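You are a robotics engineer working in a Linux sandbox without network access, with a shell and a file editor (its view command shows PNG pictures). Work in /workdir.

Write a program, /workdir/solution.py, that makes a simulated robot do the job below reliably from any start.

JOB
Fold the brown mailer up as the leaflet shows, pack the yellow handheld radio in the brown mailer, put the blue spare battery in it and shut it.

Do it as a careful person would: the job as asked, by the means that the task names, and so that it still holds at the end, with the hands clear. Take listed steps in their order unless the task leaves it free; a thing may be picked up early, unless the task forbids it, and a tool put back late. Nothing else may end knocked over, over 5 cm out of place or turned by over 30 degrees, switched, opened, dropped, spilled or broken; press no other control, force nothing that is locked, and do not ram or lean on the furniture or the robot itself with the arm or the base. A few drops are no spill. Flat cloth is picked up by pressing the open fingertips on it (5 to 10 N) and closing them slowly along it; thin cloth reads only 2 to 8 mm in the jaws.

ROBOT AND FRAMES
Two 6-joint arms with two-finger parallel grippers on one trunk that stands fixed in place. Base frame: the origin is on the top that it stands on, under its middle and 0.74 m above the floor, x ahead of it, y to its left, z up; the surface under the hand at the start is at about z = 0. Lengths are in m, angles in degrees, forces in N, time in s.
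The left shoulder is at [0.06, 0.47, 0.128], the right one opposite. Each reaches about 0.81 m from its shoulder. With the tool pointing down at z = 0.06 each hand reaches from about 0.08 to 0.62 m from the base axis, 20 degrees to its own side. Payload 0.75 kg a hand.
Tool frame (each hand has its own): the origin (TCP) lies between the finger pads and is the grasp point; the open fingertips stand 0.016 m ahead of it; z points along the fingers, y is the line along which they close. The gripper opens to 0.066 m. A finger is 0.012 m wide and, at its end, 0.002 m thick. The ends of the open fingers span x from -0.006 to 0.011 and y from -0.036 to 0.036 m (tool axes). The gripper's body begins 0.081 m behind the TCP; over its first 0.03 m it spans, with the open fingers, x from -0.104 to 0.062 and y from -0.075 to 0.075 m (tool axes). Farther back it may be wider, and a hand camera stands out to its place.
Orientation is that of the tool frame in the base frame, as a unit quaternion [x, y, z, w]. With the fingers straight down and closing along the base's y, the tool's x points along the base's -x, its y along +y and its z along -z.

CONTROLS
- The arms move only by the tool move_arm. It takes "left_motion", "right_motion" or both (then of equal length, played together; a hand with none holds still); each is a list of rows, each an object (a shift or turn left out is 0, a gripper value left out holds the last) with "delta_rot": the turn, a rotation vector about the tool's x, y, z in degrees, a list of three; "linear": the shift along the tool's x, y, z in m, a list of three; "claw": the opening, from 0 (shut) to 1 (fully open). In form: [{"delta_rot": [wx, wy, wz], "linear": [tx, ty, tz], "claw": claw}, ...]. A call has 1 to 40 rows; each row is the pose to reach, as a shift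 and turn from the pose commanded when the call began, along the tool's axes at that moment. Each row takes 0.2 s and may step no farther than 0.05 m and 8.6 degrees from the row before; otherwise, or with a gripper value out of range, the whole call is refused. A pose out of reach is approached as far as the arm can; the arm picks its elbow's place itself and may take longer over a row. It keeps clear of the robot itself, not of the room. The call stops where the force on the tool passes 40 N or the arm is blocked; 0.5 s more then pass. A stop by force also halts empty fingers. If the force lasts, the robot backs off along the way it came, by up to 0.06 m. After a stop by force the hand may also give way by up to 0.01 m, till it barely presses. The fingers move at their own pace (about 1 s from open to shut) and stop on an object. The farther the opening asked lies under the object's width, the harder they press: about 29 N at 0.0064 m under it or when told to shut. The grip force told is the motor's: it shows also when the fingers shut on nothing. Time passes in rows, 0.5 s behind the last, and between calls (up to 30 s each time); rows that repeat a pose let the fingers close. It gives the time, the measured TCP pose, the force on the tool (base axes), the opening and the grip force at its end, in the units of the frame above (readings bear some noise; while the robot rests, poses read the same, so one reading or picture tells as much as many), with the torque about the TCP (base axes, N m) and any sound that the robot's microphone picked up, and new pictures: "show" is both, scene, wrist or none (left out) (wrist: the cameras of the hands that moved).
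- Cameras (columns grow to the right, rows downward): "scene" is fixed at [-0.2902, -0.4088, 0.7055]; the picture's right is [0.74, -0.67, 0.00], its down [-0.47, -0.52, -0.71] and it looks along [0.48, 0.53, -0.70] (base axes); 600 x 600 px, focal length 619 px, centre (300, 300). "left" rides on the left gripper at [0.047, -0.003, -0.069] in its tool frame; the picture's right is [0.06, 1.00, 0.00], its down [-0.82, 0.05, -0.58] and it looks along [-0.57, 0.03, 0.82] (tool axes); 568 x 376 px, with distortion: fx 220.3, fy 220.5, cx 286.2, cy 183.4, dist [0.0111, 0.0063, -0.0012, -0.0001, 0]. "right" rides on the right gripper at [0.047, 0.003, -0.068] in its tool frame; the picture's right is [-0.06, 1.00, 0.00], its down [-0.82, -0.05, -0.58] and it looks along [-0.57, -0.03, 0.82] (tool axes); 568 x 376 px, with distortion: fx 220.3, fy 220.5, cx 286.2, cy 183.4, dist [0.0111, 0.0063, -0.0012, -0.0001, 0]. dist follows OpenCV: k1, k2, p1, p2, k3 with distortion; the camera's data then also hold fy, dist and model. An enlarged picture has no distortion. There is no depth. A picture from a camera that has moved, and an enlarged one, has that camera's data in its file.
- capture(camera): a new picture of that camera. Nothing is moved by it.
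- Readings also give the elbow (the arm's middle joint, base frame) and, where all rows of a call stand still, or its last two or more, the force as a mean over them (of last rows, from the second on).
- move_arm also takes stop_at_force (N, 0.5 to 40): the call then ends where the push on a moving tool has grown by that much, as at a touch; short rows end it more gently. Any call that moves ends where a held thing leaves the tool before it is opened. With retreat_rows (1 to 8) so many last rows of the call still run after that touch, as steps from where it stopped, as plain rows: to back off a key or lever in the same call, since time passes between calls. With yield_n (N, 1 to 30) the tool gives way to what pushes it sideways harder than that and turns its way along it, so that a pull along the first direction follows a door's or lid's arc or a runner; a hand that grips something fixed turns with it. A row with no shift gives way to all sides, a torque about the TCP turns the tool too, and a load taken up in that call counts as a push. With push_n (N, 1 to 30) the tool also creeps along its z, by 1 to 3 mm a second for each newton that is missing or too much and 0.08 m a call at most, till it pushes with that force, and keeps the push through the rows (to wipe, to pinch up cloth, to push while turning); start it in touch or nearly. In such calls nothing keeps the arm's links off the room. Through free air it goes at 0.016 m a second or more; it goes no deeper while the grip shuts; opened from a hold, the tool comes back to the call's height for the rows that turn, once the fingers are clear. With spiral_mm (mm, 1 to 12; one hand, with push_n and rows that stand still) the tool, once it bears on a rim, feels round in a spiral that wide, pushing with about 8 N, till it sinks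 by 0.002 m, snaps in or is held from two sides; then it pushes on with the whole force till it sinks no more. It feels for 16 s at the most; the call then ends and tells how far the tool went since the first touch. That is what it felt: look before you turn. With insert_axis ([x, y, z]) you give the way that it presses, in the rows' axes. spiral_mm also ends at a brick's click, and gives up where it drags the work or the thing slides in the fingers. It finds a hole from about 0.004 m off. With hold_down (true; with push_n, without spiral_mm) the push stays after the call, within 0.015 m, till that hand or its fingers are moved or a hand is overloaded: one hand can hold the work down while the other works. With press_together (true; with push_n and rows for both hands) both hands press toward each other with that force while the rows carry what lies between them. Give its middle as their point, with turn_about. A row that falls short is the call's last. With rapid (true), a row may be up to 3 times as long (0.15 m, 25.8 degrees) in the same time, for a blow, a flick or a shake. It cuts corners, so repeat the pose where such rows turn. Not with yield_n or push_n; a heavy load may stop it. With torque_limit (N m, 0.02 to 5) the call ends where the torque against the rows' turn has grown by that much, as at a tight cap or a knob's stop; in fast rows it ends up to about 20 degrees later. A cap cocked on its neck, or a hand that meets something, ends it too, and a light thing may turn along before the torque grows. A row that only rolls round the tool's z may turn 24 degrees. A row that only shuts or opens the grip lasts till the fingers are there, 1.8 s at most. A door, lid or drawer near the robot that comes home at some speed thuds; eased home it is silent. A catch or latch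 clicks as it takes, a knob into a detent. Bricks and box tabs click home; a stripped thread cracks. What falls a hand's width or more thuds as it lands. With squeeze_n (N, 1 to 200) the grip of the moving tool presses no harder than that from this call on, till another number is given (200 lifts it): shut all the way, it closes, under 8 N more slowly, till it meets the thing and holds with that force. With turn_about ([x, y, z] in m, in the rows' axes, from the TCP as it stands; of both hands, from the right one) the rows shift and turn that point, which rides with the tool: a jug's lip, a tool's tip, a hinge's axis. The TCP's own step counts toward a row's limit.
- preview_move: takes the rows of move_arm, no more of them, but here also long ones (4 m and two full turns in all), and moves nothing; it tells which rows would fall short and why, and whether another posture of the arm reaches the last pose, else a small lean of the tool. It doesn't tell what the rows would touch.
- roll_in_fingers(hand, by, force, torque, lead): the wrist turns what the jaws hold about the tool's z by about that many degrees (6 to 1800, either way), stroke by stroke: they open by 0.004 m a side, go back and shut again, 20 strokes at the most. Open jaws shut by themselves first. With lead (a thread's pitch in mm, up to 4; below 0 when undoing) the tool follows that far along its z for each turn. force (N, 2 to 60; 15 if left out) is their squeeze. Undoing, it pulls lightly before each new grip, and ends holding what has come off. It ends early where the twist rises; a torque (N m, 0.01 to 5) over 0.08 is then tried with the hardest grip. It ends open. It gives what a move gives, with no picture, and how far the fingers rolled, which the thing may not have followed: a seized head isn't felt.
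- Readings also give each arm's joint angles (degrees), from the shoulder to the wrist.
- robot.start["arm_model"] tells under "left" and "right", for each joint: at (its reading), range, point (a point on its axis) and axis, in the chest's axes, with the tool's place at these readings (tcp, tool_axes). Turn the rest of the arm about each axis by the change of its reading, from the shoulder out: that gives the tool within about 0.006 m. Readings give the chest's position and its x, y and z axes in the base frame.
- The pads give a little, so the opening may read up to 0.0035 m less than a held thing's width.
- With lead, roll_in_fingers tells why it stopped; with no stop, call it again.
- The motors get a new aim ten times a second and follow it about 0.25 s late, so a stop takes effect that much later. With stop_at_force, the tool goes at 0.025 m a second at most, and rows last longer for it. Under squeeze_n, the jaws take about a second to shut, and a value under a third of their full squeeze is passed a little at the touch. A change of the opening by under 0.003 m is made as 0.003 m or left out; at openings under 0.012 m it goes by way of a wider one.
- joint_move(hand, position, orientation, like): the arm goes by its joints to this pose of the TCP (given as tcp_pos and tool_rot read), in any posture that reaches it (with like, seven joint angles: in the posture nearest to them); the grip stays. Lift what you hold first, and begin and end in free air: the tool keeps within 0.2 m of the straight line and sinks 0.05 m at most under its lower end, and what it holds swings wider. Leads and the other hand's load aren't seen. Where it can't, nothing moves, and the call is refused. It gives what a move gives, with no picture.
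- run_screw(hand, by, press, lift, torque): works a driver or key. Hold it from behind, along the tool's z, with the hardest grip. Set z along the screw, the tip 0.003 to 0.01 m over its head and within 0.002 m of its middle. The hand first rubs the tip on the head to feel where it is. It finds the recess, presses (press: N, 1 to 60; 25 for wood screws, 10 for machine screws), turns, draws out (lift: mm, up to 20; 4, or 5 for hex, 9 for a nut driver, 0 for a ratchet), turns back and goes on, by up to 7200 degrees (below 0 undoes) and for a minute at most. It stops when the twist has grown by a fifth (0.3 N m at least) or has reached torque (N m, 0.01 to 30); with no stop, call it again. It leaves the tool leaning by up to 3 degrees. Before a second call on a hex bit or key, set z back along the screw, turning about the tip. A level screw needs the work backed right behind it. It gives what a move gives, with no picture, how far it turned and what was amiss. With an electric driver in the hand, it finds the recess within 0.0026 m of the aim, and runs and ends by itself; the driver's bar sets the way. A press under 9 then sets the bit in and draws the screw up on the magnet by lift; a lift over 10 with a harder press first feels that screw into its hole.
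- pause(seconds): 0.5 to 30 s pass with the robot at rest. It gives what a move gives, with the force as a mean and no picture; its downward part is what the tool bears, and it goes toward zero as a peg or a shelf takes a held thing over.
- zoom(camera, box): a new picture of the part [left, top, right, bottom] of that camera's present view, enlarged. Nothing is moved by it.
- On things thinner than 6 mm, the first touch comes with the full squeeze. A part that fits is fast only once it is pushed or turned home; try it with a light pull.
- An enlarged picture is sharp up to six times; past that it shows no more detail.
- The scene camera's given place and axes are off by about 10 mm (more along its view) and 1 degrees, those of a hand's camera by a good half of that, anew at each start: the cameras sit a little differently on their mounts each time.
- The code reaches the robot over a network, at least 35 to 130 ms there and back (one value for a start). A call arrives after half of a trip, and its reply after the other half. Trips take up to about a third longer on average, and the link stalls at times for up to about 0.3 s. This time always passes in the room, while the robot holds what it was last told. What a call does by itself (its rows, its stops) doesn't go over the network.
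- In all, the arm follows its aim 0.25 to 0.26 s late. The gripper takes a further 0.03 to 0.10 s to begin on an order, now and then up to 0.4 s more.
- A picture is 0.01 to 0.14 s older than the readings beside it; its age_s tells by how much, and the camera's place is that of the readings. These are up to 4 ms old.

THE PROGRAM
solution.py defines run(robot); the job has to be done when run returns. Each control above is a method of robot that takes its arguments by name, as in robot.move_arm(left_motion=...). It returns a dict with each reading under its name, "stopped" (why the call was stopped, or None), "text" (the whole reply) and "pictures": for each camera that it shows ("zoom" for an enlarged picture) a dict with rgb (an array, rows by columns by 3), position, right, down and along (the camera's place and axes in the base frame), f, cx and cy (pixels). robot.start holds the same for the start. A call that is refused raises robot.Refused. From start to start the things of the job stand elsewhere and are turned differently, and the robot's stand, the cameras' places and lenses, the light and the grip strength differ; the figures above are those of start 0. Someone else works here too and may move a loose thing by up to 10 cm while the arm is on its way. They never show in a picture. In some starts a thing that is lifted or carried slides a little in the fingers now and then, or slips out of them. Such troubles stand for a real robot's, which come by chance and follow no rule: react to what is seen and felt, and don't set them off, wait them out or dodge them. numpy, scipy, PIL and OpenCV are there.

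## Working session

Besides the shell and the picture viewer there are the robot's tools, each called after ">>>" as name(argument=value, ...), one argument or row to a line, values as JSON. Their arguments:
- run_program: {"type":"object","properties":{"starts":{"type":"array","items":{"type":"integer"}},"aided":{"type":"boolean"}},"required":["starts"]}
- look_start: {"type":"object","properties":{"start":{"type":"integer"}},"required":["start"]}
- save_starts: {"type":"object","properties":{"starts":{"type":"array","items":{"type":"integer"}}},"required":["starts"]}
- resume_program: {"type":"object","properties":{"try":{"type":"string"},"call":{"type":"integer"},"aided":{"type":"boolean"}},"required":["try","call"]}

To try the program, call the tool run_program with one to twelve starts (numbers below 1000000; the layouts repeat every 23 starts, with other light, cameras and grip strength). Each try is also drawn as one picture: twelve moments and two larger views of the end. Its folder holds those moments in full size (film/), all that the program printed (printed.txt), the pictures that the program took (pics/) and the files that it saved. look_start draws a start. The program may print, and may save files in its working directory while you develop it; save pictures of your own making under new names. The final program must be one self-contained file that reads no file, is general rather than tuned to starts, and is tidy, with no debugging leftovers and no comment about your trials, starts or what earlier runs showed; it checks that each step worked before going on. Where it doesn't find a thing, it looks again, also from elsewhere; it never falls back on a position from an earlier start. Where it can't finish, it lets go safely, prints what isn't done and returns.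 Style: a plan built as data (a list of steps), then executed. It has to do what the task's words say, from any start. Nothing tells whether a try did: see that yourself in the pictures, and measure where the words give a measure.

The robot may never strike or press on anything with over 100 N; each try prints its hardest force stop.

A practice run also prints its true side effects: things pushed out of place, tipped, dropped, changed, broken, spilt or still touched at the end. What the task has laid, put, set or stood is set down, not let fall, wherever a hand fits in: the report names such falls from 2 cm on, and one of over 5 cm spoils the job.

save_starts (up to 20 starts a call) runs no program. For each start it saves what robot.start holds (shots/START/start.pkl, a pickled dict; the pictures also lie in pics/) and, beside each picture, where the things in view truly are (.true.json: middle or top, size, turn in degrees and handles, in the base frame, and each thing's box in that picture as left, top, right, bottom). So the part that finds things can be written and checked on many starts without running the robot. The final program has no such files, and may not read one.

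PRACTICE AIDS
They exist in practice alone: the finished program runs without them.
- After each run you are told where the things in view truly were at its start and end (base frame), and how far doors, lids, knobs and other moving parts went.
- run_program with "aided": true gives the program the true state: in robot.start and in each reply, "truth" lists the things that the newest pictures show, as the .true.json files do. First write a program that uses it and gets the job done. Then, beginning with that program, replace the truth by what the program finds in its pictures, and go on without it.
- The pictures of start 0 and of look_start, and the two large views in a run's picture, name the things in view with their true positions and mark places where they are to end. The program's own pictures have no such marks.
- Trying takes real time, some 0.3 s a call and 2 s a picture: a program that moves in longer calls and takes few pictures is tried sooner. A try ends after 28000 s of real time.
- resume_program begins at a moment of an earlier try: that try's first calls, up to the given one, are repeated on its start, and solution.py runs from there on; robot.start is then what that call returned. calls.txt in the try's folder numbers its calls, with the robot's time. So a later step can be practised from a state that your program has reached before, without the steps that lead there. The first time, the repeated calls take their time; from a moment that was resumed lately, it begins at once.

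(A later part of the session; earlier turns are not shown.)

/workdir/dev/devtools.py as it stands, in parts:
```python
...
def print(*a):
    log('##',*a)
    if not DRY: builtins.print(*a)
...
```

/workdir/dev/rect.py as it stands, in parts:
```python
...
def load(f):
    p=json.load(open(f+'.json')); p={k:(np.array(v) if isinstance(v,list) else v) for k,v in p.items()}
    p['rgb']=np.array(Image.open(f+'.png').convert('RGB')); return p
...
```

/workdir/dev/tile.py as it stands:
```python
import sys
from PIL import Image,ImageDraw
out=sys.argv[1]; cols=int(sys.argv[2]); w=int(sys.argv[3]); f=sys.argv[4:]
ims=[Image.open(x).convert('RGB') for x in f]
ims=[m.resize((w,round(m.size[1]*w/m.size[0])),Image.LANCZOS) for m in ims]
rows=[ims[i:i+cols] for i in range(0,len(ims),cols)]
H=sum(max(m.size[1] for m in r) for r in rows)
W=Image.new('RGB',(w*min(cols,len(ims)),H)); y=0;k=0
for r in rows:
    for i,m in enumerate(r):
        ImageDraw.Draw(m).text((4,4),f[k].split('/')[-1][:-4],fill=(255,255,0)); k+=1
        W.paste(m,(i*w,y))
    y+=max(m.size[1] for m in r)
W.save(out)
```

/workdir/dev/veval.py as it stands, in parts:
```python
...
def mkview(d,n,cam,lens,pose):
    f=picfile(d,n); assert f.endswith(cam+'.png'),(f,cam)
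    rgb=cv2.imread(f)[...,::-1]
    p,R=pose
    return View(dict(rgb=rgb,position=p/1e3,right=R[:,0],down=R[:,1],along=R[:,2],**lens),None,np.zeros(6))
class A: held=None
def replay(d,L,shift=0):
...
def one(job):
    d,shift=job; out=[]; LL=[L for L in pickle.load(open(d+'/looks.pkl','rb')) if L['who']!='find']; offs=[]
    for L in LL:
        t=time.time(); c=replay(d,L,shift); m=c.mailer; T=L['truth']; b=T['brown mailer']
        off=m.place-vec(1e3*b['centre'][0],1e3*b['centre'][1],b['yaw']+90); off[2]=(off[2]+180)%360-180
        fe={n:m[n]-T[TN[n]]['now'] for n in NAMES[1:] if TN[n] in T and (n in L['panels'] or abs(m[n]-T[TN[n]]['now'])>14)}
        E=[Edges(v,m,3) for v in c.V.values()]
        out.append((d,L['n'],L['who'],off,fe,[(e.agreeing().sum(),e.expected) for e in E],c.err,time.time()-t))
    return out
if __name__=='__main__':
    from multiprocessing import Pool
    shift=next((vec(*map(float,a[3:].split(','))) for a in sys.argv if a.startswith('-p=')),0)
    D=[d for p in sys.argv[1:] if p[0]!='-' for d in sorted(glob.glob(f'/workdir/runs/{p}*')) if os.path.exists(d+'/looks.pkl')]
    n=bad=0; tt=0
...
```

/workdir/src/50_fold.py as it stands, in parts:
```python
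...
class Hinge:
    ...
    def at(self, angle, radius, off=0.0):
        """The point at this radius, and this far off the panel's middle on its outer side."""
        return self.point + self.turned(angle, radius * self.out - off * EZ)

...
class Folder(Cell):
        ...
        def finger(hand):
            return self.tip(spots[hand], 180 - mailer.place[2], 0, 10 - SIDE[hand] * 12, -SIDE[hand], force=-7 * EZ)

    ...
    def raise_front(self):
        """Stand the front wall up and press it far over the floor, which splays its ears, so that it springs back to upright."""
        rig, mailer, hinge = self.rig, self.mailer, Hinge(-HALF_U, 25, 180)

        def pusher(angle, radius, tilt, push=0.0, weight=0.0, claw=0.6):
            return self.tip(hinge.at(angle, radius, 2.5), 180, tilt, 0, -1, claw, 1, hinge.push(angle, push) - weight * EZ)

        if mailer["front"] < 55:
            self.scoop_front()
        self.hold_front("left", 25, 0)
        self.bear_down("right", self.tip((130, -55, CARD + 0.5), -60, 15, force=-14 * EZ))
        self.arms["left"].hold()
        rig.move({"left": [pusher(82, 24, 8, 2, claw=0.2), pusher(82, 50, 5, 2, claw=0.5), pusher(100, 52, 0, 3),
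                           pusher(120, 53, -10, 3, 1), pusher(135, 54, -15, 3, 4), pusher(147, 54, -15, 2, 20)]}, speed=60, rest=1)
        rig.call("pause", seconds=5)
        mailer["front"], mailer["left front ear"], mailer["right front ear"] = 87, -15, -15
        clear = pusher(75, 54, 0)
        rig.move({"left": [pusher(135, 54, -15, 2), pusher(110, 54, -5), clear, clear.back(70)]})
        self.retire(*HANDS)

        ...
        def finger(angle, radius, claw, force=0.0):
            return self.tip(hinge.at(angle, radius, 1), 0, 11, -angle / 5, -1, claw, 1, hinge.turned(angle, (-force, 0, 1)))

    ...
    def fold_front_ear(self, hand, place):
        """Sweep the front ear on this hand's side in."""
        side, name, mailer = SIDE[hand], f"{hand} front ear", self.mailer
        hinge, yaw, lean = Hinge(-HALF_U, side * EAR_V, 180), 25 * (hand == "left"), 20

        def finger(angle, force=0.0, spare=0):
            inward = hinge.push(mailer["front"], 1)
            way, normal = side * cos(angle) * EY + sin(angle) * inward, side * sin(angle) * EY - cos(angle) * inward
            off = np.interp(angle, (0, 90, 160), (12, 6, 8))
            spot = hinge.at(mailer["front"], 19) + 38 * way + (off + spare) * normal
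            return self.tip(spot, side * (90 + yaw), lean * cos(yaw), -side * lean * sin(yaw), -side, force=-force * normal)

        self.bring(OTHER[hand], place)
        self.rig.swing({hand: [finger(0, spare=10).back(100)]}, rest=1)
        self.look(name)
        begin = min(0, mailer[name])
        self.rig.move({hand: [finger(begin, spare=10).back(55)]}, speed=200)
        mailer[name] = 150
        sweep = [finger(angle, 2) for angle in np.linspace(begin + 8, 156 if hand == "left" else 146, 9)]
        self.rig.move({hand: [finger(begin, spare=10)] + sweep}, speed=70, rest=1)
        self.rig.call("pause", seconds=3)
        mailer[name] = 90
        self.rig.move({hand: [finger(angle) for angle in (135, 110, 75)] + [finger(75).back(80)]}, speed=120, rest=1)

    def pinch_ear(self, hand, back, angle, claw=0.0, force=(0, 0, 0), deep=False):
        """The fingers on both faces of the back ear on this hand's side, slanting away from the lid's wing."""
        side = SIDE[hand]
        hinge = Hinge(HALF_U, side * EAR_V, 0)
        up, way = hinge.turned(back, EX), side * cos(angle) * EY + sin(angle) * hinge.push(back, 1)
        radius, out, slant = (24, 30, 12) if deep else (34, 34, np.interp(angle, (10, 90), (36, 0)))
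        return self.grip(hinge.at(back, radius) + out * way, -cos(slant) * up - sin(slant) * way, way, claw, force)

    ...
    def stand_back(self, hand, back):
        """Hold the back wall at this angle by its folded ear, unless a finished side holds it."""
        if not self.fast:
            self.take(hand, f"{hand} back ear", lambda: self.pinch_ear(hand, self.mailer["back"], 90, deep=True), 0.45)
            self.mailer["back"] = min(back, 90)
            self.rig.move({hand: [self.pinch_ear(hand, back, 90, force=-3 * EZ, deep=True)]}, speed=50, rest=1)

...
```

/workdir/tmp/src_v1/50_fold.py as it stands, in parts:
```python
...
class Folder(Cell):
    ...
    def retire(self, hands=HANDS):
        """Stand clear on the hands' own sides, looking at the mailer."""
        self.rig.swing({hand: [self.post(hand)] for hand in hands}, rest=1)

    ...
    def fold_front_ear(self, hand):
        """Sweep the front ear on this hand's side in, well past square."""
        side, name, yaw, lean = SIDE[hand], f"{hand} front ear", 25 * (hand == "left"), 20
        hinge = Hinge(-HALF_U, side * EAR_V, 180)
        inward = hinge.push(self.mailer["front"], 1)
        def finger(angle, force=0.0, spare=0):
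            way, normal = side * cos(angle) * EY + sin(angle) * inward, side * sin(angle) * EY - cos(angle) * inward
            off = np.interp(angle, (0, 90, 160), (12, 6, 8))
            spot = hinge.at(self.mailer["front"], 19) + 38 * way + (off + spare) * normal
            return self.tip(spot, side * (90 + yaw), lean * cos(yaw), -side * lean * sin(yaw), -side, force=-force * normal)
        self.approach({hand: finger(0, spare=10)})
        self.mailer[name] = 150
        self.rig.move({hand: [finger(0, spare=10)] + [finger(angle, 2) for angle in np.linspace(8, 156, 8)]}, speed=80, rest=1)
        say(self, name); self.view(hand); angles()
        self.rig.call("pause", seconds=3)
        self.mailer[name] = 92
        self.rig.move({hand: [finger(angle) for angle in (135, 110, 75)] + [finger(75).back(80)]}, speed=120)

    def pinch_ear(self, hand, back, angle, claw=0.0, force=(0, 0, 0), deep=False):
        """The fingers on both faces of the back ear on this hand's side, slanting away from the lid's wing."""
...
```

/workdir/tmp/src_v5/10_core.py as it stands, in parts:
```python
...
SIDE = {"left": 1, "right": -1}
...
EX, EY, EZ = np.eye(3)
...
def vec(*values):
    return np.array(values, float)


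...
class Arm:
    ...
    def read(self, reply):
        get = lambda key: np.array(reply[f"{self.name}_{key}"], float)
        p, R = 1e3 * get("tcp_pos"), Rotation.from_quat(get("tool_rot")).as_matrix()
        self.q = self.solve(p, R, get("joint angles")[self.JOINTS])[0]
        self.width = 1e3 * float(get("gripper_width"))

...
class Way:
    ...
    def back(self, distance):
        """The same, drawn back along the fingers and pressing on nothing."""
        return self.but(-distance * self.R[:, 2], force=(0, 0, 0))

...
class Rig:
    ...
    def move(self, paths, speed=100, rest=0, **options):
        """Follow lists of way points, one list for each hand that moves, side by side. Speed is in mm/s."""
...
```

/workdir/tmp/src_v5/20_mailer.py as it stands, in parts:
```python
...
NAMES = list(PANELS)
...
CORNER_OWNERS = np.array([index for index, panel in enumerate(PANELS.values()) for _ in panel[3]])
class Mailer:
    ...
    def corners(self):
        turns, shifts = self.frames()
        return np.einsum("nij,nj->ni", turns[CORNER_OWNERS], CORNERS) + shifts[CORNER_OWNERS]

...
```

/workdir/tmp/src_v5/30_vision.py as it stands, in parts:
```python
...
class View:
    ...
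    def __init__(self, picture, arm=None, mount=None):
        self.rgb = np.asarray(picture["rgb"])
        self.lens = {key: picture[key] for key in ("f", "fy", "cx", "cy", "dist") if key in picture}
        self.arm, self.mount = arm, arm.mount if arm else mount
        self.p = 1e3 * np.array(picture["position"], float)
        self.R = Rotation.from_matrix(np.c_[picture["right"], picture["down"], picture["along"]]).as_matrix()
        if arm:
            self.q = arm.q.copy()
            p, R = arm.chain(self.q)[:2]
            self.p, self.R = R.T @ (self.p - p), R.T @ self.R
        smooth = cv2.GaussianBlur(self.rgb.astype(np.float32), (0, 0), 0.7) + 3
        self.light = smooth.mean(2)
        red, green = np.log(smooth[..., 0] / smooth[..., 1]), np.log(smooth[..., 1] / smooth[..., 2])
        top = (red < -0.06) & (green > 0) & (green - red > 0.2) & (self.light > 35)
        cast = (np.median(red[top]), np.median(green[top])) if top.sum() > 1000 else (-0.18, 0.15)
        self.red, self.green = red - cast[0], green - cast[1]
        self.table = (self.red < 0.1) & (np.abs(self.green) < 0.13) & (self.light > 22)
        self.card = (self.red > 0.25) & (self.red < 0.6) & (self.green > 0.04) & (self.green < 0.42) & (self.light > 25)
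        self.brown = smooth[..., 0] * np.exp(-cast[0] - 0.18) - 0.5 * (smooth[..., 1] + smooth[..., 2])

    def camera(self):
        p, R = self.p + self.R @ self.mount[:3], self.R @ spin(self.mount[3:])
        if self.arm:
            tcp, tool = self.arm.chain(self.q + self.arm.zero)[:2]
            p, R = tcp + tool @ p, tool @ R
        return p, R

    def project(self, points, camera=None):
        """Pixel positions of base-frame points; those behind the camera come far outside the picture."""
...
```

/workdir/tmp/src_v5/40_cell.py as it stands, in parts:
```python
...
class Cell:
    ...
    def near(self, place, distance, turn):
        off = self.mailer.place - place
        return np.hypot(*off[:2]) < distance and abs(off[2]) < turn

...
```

```bash
cd /workdir && cat > dev/vshow.py <<'EOF'
"""vshow.py run call [name=angle ...]: evidence and model of one look"""
import sys
sys.argv,A=sys.argv[:1],sys.argv[1:]
exec(open('/workdir/dev/veval.py').read().split("if __name__")[0].replace('class A:','class AA:').replace('h:A()','h:AA()'))
d='/workdir/runs/'+A[0]; L=[l for l in pickle.load(open(d+'/looks.pkl','rb')) if l['n']==int(A[1])][0]
c=replay(d,L); m=c.mailer; print(m.place,dict(zip(NAMES,m.folds.round())))
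for a in A[2:]:
    k,v=a.split('='); m[k.replace('_',' ')]=float(v)
rows=[]
for cam,v in c.V.items():
    im=v.rgb.copy(); ev=(im*0.35).astype(np.uint8); ev[v.card]=(200,120,0); ev[v.table]=(0,110,0)
    px=v.project(m.corners())
    for o in np.split(px,np.flatnonzero(np.diff(CORNER_OWNERS))+1):
        for x in (im,ev): cv2.polylines(x,[np.round(o).astype(np.int32)],True,(255,255,255),1)
    if cam=='scene':
        cx,cy=v.project(m.at(0,0,30)).astype(int); x0=np.clip(cx-142,0,316); y0=np.clip(cy-94,0,412)
        im,ev=(cv2.resize(x[y0:y0+188,x0:x0+284],(568,376)) for x in (im,ev))
    rows.append(np.hstack([im,ev]))
cv2.imwrite('/workdir/tmp/v.png',np.vstack(rows)[...,::-1])
EOF
python3 dev/vshow.py 061_start2 162 left_front_ear=86
```

```text
[221. 128. -16.] {'floor': np.float64(0.0), 'front': np.float64(77.0), 'back': np.float64(70.0), 'lid': np.float64(-50.0), 'tuck': np.float64(1.0), 'left front ear': np.float64(13.0), 'left back ear': np.float64(-1.0), 'left wing': np.float64(1.0), 'left outer': np.float64(1.0), 'left spine': np.float64(0.0), 'left inner': np.float64(0.0), 'right front ear': np.float64(94.0), 'right back ear': np.float64(92.0), 'right wing': np.float64(-0.0), 'right outer': np.float64(1.0), 'right spine': np.float64(-1.0), 'right inner': np.float64(-1.0)}
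```

View /workdir/tmp/v.png

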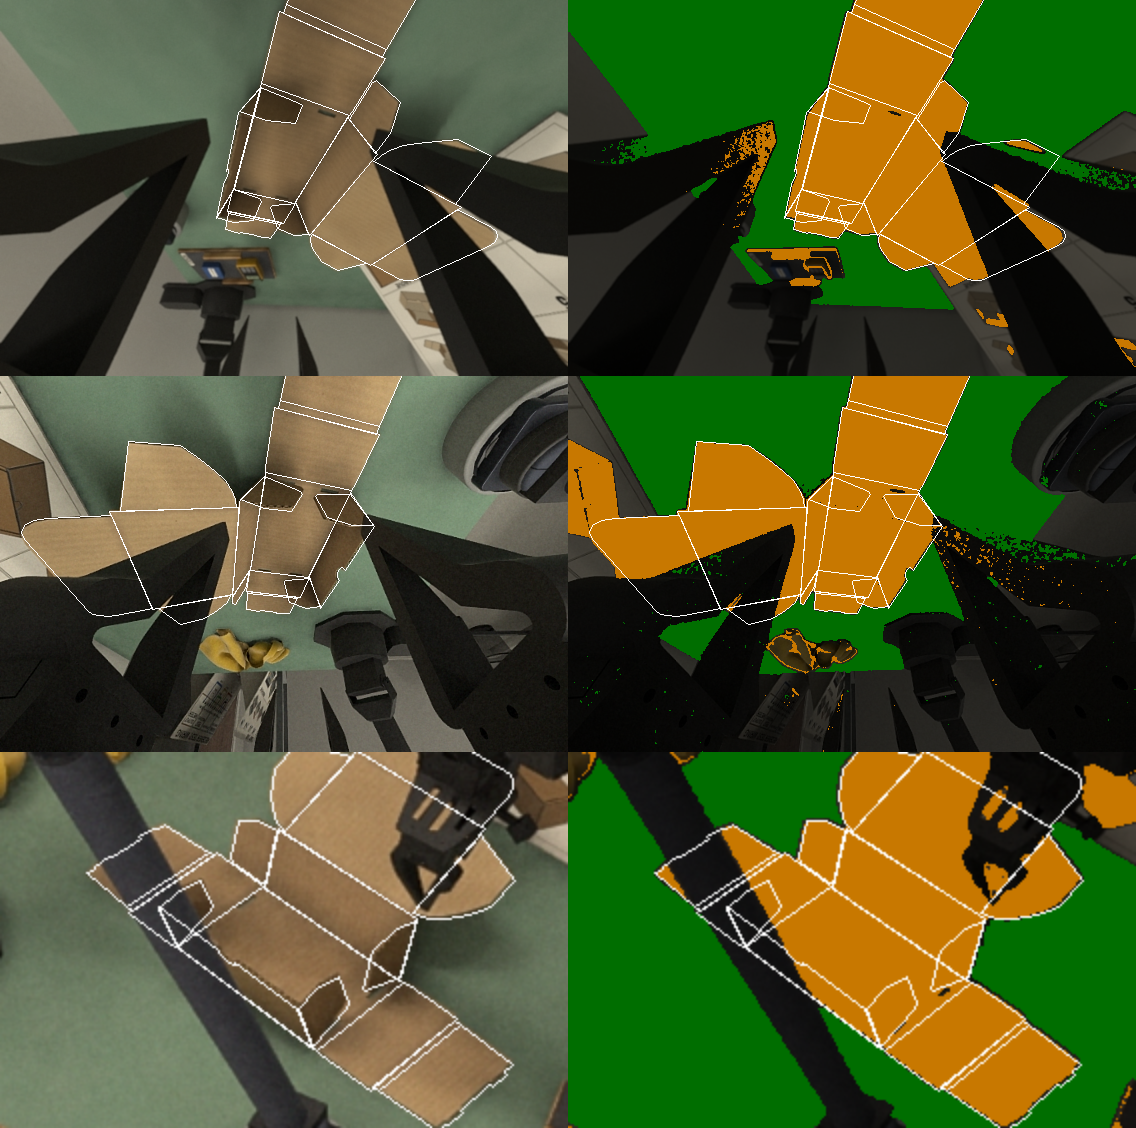

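```bash
cd /workdir && python3 dev/vshow.py 061_start2 148 >/dev/null && cp tmp/v.png tmp/v1.png && python3 dev/vshow.py 061_start15 117 > /dev/null && python3 dev/tile.py tmp/v.png 2 800 tmp/v1.png tmp/v.png
```

```text
(no output)
```

View /workdir/tmp/v.png

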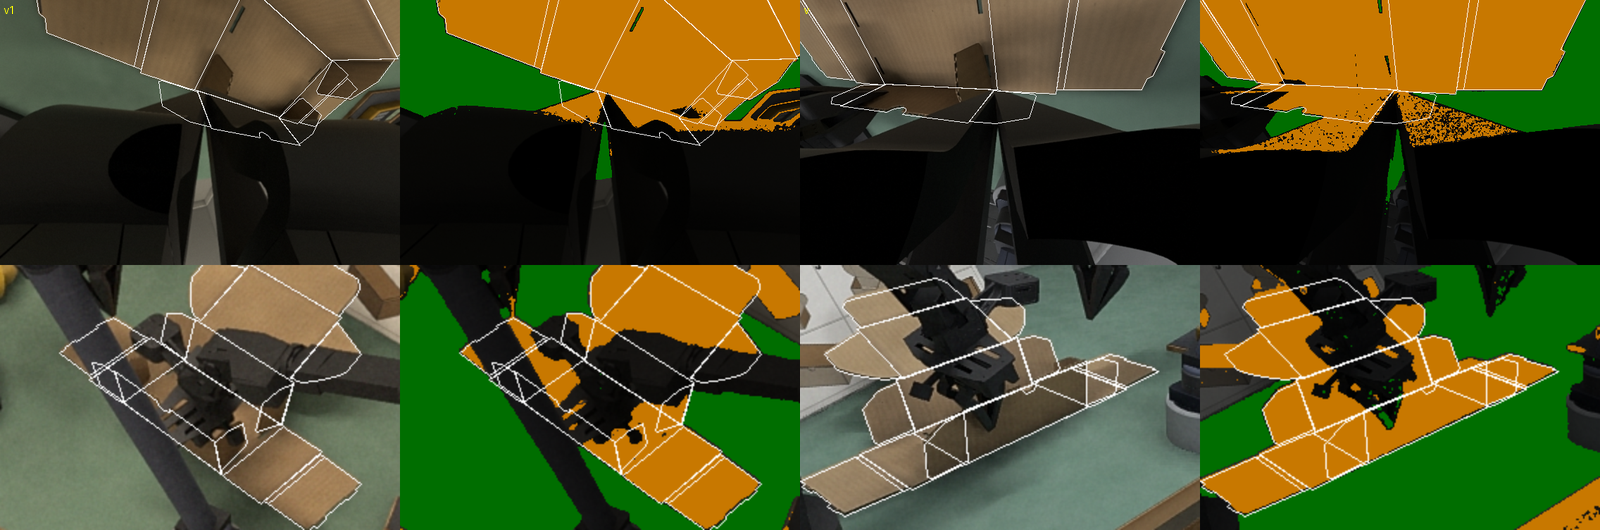

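```bash
cd /workdir && cat > tmp/fm.py <<'EOF'
import sys,json
sys.argv=sys.argv[:1]
exec(open('/workdir/dev/veval.py').read().split("if __name__")[0])
rows=[]
for d,n,w in (('061_start2',148,0),('061_start2',162,66),('061_start2',136,33)):
    d='/workdir/runs/'+d; L=[l for l in pickle.load(open(d+'/looks.pkl','rb')) if l['n']==n][0]
    for k,cam,lens,pose in L['views']:
        if cam=='scene' or (n==136 and cam=='left'): continue
        v=mkview(d,k,cam,lens,pose); im=(255*(v.rgb/255.)**0.45).astype(np.uint8)
        s=SIDE[cam]; R=Rotation.from_matrix(np.c_[(0.06*s,1,0),(-0.82,0.05*s,-0.58),(-0.57,0.03*s,0.82)]).as_matrix(); p=vec(47,-3*s,-69)
        for sg in (-1,1):
            P=np.array([(x*(8+0.34*dd),sg*(w/2+y),17-dd) for dd in (0,62) for x in (-1,1) for y in (-1,4+0.45*dd)])
            px=v.project(P,(p,R)); cv2.polylines(im,[cv2.convexHull(px.astype(np.float32)).astype(np.int32)],True,(255,0,0),1)
        rows.append(im)
cv2.imwrite('/workdir/tmp/v.png',np.vstack([np.hstack(rows[:2]),np.hstack(rows[2:4])])[...,::-1])
EOF
python3 tmp/fm.py
```

```text
(no output)
```

View /workdir/tmp/v.png

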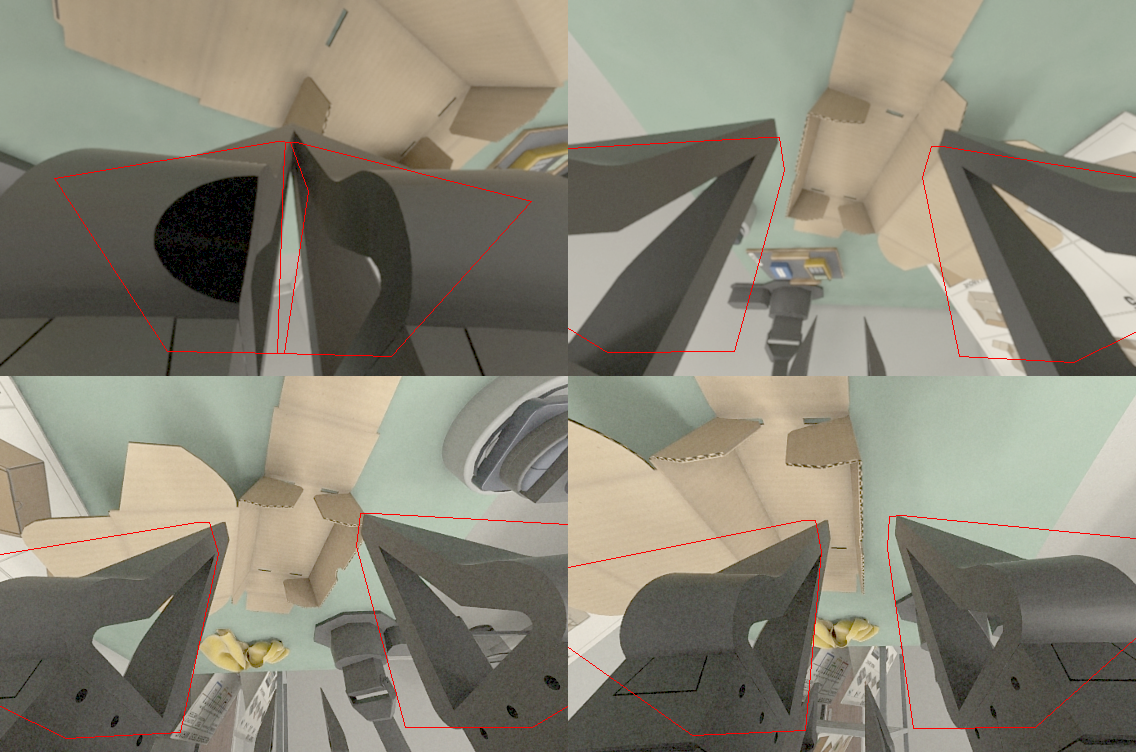

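```bash
cd /workdir && export OMP_NUM_THREADS=1 && time python3 dev/veval.py 061_start2 061_start15 061_start8 061_start9 060_start4 060_start12 2>&1 | cut -c1-170 | tail -32
python3 - <<'EOF'
p='/workdir/src/30_vision.py'; s=open(p).read()
s=s.replace('''        self.table = (self.red < 0.1) & (np.abs(self.green) < 0.13) & (self.light > 22)
        self.card = (self.red > 0.25) & (self.red < 0.6) & (self.green > 0.04) & (self.green < 0.42) & (self.light > 25)
''','''        clear = ~self.own_fingers(np.median(self.light[top]) if top.any() else 90)
        self.table = (self.red < 0.1) & (np.abs(self.green) < 0.13) & (self.light > 22) & clear
        self.card = (self.red > 0.25) & (self.red < 0.6) & (self.green > 0.04) & (self.green < 0.42) & (self.light > 25) & clear
''')
s=s.replace('''    def camera(self):
        p, R = self.p + self.R @ self.mount''','''    def own_fingers(self, table_light):
        """The dark shapes that rise from the lower edge of a hand's picture; they take on the colour of what is near."""
        dark = self.light < 0.42 * table_light
        dark[:100 if "dist" in self.lens else None] = False
        shapes = cv2.connectedComponents(dark.astype(np.uint8))[1]
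        return dark & np.isin(shapes, shapes[-1])

    def camera(self):
        p, R = self.p + self.R @ self.mount''')
open(p,'w').write(s)
EOF
echo ======; python3 dev/veval.py 061_start2 061_start15 061_start8 061_start9 060_start4 060_start12 2>&1 | cut -c1-170 | tail -32
```

```text
061_start8 149 recover [-1. -1.  0.] {'right front ear': -98} 365:501/290:415/353:560 
061_start8 279 restart_roll<roll_side [-1. -1. -0.] {'right outer': 40} 41:242/279:496 
061_start8 299 recover [-1. -1. -1.] {'right outer': 77, 'right spine': 29, 'right inner': 40} 182:335/189:344/279:505 
061_start8 303 rolled [-1. -1. -0.] {'right spine': -33, 'right inner': 29} 262:386/249:394/268:489 
061_start8 307 take<stand_back [ 0. -1. -0.] {'right spine': -32, 'right inner': 29} 201:330/261:392/318:491 
061_start8 315 restart_roll<roll_side [-1.  1. -0.] {'right outer': 77, 'right spine': -32, 'right inner': 29} 107:279/265:489 
061_start8 360 restart_roll<roll_side [-1.  1. -1.] {'right outer': 78} 98:275/266:484 
061_start9 117 run<_run_code [-1.  0.  0.] {'right front ear': -98} 138:223/295:543 
061_start9 127 recover [-1.  0.  0.] {'right front ear': -98} 288:427/269:424/332:493 
061_start9 229 rolled [-1. -0.  0.] {'right spine': -26, 'right inner': 26} 251:413/247:387/221:463 
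061_start9 239 recover [-1.  1.  0.] {'right spine': -26, 'right inner': 26} 231:389/205:344/214:455 
061_start9 243 rolled [-1. -0.  0.] {'right spine': -24, 'right inner': 24} 226:386/249:387/217:462 
061_start9 247 take<stand_back [-1.  0.  0.] {'right spine': -25, 'right inner': 24} 114:246/262:386/213:464 
061_start9 255 restart_roll<roll_side [-1.  1. -0.] {'right spine': -25, 'right inner': 24} 72:225/196:463 
061_start9 271 rolled [-1.  0.  1.] {'right spine': -23, 'right inner': 23} 230:388/222:374/211:413 
061_start9 281 recover [-1.  1.  1.] {'right spine': -23, 'right inner': 23} 251:401/224:358/207:433 
061_start9 285 rolled [-1.  0.  1.] {'right inner': 23} 277:422/230:376/210:413 
061_start9 289 take<stand_back [-1.  0.  1.] {'right spine': -22, 'right inner': 23} 115:245/234:375/202:416 
061_start9 297 restart_roll<roll_side [0. 1. 1.] {'right inner': 23} 64:224/161:415 
061_start9 313 rolled [-1.  0. -0.] {'right spine': -26, 'right inner': 25} 277:425/237:377/218:416 
061_start9 323 recover [-1.  1. -0.] {'right spine': -26, 'right inner': 25} 233:412/221:360/217:417 
061_start9 327 rolled [-1.  1. -0.] {'right spine': -26, 'right inner': 25} 255:415/225:374/215:416 
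061_start9 331 take<stand_back [-0.  0. -0.] {'right spine': -26, 'right inner': 25} 123:247/235:374/207:416 
061_start9 339 restart_roll<roll_side [-0.  1.  1.] {'right spine': -26, 'right inner': 25} 71:230/142:420 
060_start4 210 take<stand_back [-0. -1.  1.] {'lid': 26} 106:196/192:254/377:527 
060_start4 219 start_roll<roll_side [-1. -1.  0.] {'lid': 17} 52:145/247:467 
060_start4 305 run<_run_code [-3. -1.  0.] {'left outer': -39} 146:229/293:515 
060_start4 354 run<_run_code [-3. -2.  1.] {'left wing': 9} 62:239/370:445 
060_start4 380 run<_run_code [-3. -2.  1.] {'lid': 16} 96:321/238:437 
060_start12 288 run<_run_code [-0.  1.  0.] {'left outer': -40} 144:229/310:475 
060_start12 362 run<_run_code [-1.  0. -0.] {'lid': 17} 92:291/272:458 
69 bad of 314 mean time 1.1
======
061_start8 149 recover [-1. -1.  0.] {'right front ear': -98} 365:501/288:415/353:560 
061_start8 279 restart_roll<roll_side [-0. -2. -0.] {'right outer': 39} 33:244/280:497 
061_start8 299 recover [-1. -1. -1.] {'right outer': 77, 'right spine': 29, 'right inner': 40} 179:335/188:344/279:505 
061_start8 303 rolled [-1. -1. -0.] {'right spine': -31, 'right inner': 28} 237:386/248:394/271:488 
061_start8 307 take<stand_back [ 0. -1. -0.] {'right spine': -32, 'right inner': 29} 201:330/259:392/318:491 
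061_start8 315 restart_roll<roll_side [-1.  1. -0.] {'right outer': 77, 'right spine': -32, 'right inner': 29} 94:279/265:489 
061_start8 360 restart_roll<roll_side [-0.  0. -1.] {'right outer': 77} 86:273/264:485 
061_start9 117 run<_run_code [-1.  0.  0.] {'right front ear': -98} 135:223/295:543 
061_start9 127 recover [-1.  0.  0.] {'right front ear': -98} 288:427/267:424/332:493 
061_start9 229 rolled [-1. -0.  0.] {'right spine': -26, 'right inner': 26} 236:416/245:387/220:463 
061_start9 239 recover [-1.  1.  0.] {'right spine': -26, 'right inner': 26} 231:389/205:344/214:455 
061_start9 243 rolled [-1. -0.  0.] {'right spine': -25, 'right inner': 25} 204:384/249:387/217:463 
061_start9 247 take<stand_back [-1.  0.  0.] {'right spine': -25, 'right inner': 24} 114:246/261:386/213:464 
061_start9 255 restart_roll<roll_side [0. 1. 0.] {'right spine': -24, 'right inner': 25} 50:224/193:462 
061_start9 271 rolled [-1.  0.  1.] {'right spine': -23, 'right inner': 23} 211:389/197:374/210:413 
061_start9 281 recover [-1.  1.  1.] {'right spine': -23, 'right inner': 23} 252:401/224:358/207:433 
061_start9 289 take<stand_back [-1.  0.  1.] {'right spine': -22, 'right inner': 23} 115:245/232:375/202:416 
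061_start9 297 restart_roll<roll_side [0. 1. 1.] {'right inner': 23} 52:222/162:416 
061_start9 313 rolled [-1.  0. -0.] {'right spine': -31, 'right inner': 29} 243:386/215:376/218:416 
061_start9 323 recover [-1.  1. -0.] {'right spine': -26, 'right inner': 25} 231:412/220:360/217:417 
061_start9 327 rolled [-1.  1. -0.] {'right spine': -26, 'right inner': 25} 258:417/202:374/216:416 
061_start9 331 take<stand_back [-0.  0. -0.] {'right spine': -26, 'right inner': 25} 123:247/213:374/209:416 
061_start9 339 restart_roll<roll_side [0. 1. 1.] {'right spine': -26, 'right inner': 26} 55:230/139:420 
060_start4 210 take<stand_back [-0. -1.  1.] {'lid': 26} 106:196/191:254/377:527 
060_start4 219 start_roll<roll_side [-1. -1.  0.] {'lid': 17} 52:145/247:467 
060_start4 235 rolled [-0. -2.  0.] {'right inner': 22} 223:436/211:382/321:494 
060_start4 305 run<_run_code [-3. -1.  0.] {'left outer': -39} 146:229/293:515 
060_start4 354 run<_run_code [-3. -2.  1.] {'left wing': 9} 61:239/370:445 
060_start4 380 run<_run_code [-3. -1.  1.] {'lid': 17} 43:320/243:435 
060_start12 288 run<_run_code [-0.  1.  0.] {'left outer': -40} 144:229/310:475 
060_start12 362 run<_run_code [-1.  0. -0.] {'lid': 17} 88:291/275:458 
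63 bad of 314 mean time 1.0
real	2m58.783s
user	4m47.480s
sys	0m1.325s
```

```bash
cd /workdir && cp tmp/src_v5/30_vision.py src/30_vision.py && python3 - <<'EOF'
p='/workdir/src/50_fold.py'; s=open(p).read()
s=s.replace('''[finger(75).back(80)]}, speed=120, rest=1)
''','''[finger(75).back(80)]}, speed=120)
        self.retire(hand)
''')
s=s.replace('''        rig.move({"left": [pusher(82, 24, 8, 2, claw=0.2), pusher(82, 50, 5, 2, claw=0.5), pusher(100, 52, 0, 3),
                           pusher(120, 53, -10, 3, 1), pusher(135, 54, -15, 3, 4), pusher(147, 54, -15, 2, 20)]}, speed=60, rest=1)''',
'''        rig.move({"left": [pusher(80, 24, 8, 1, claw=0.2), pusher(76, 56, 5, claw=0.5), pusher(100, 57, 0, 3),
                           pusher(120, 58, -10, 3, 1), pusher(135, 58, -15, 4, 4), pusher(148, 58, -15, 6, 17)]}, speed=60, rest=1)''')
s=s.replace('''        clear = pusher(75, 54, 0)
        rig.move({"left": [pusher(135, 54, -15, 2), pusher(110, 54, -5), clear, clear.back(70)]})''','''        clear = pusher(75, 56, 0)
        rig.move({"left": [pusher(135, 56, -15, 2), pusher(110, 56, -5), clear, clear.back(70)]})''')
s=s.replace('''self.pinch_ear(hand, back, 90, force=-3 * EZ, deep=True)''','''self.pinch_ear(hand, back, 90, force=-(3 if back < 90 else 8) * EZ, deep=True)''')
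open(p,'w').write(s)
EOF
python3 dev/build.py
```

```text
(no output)
```

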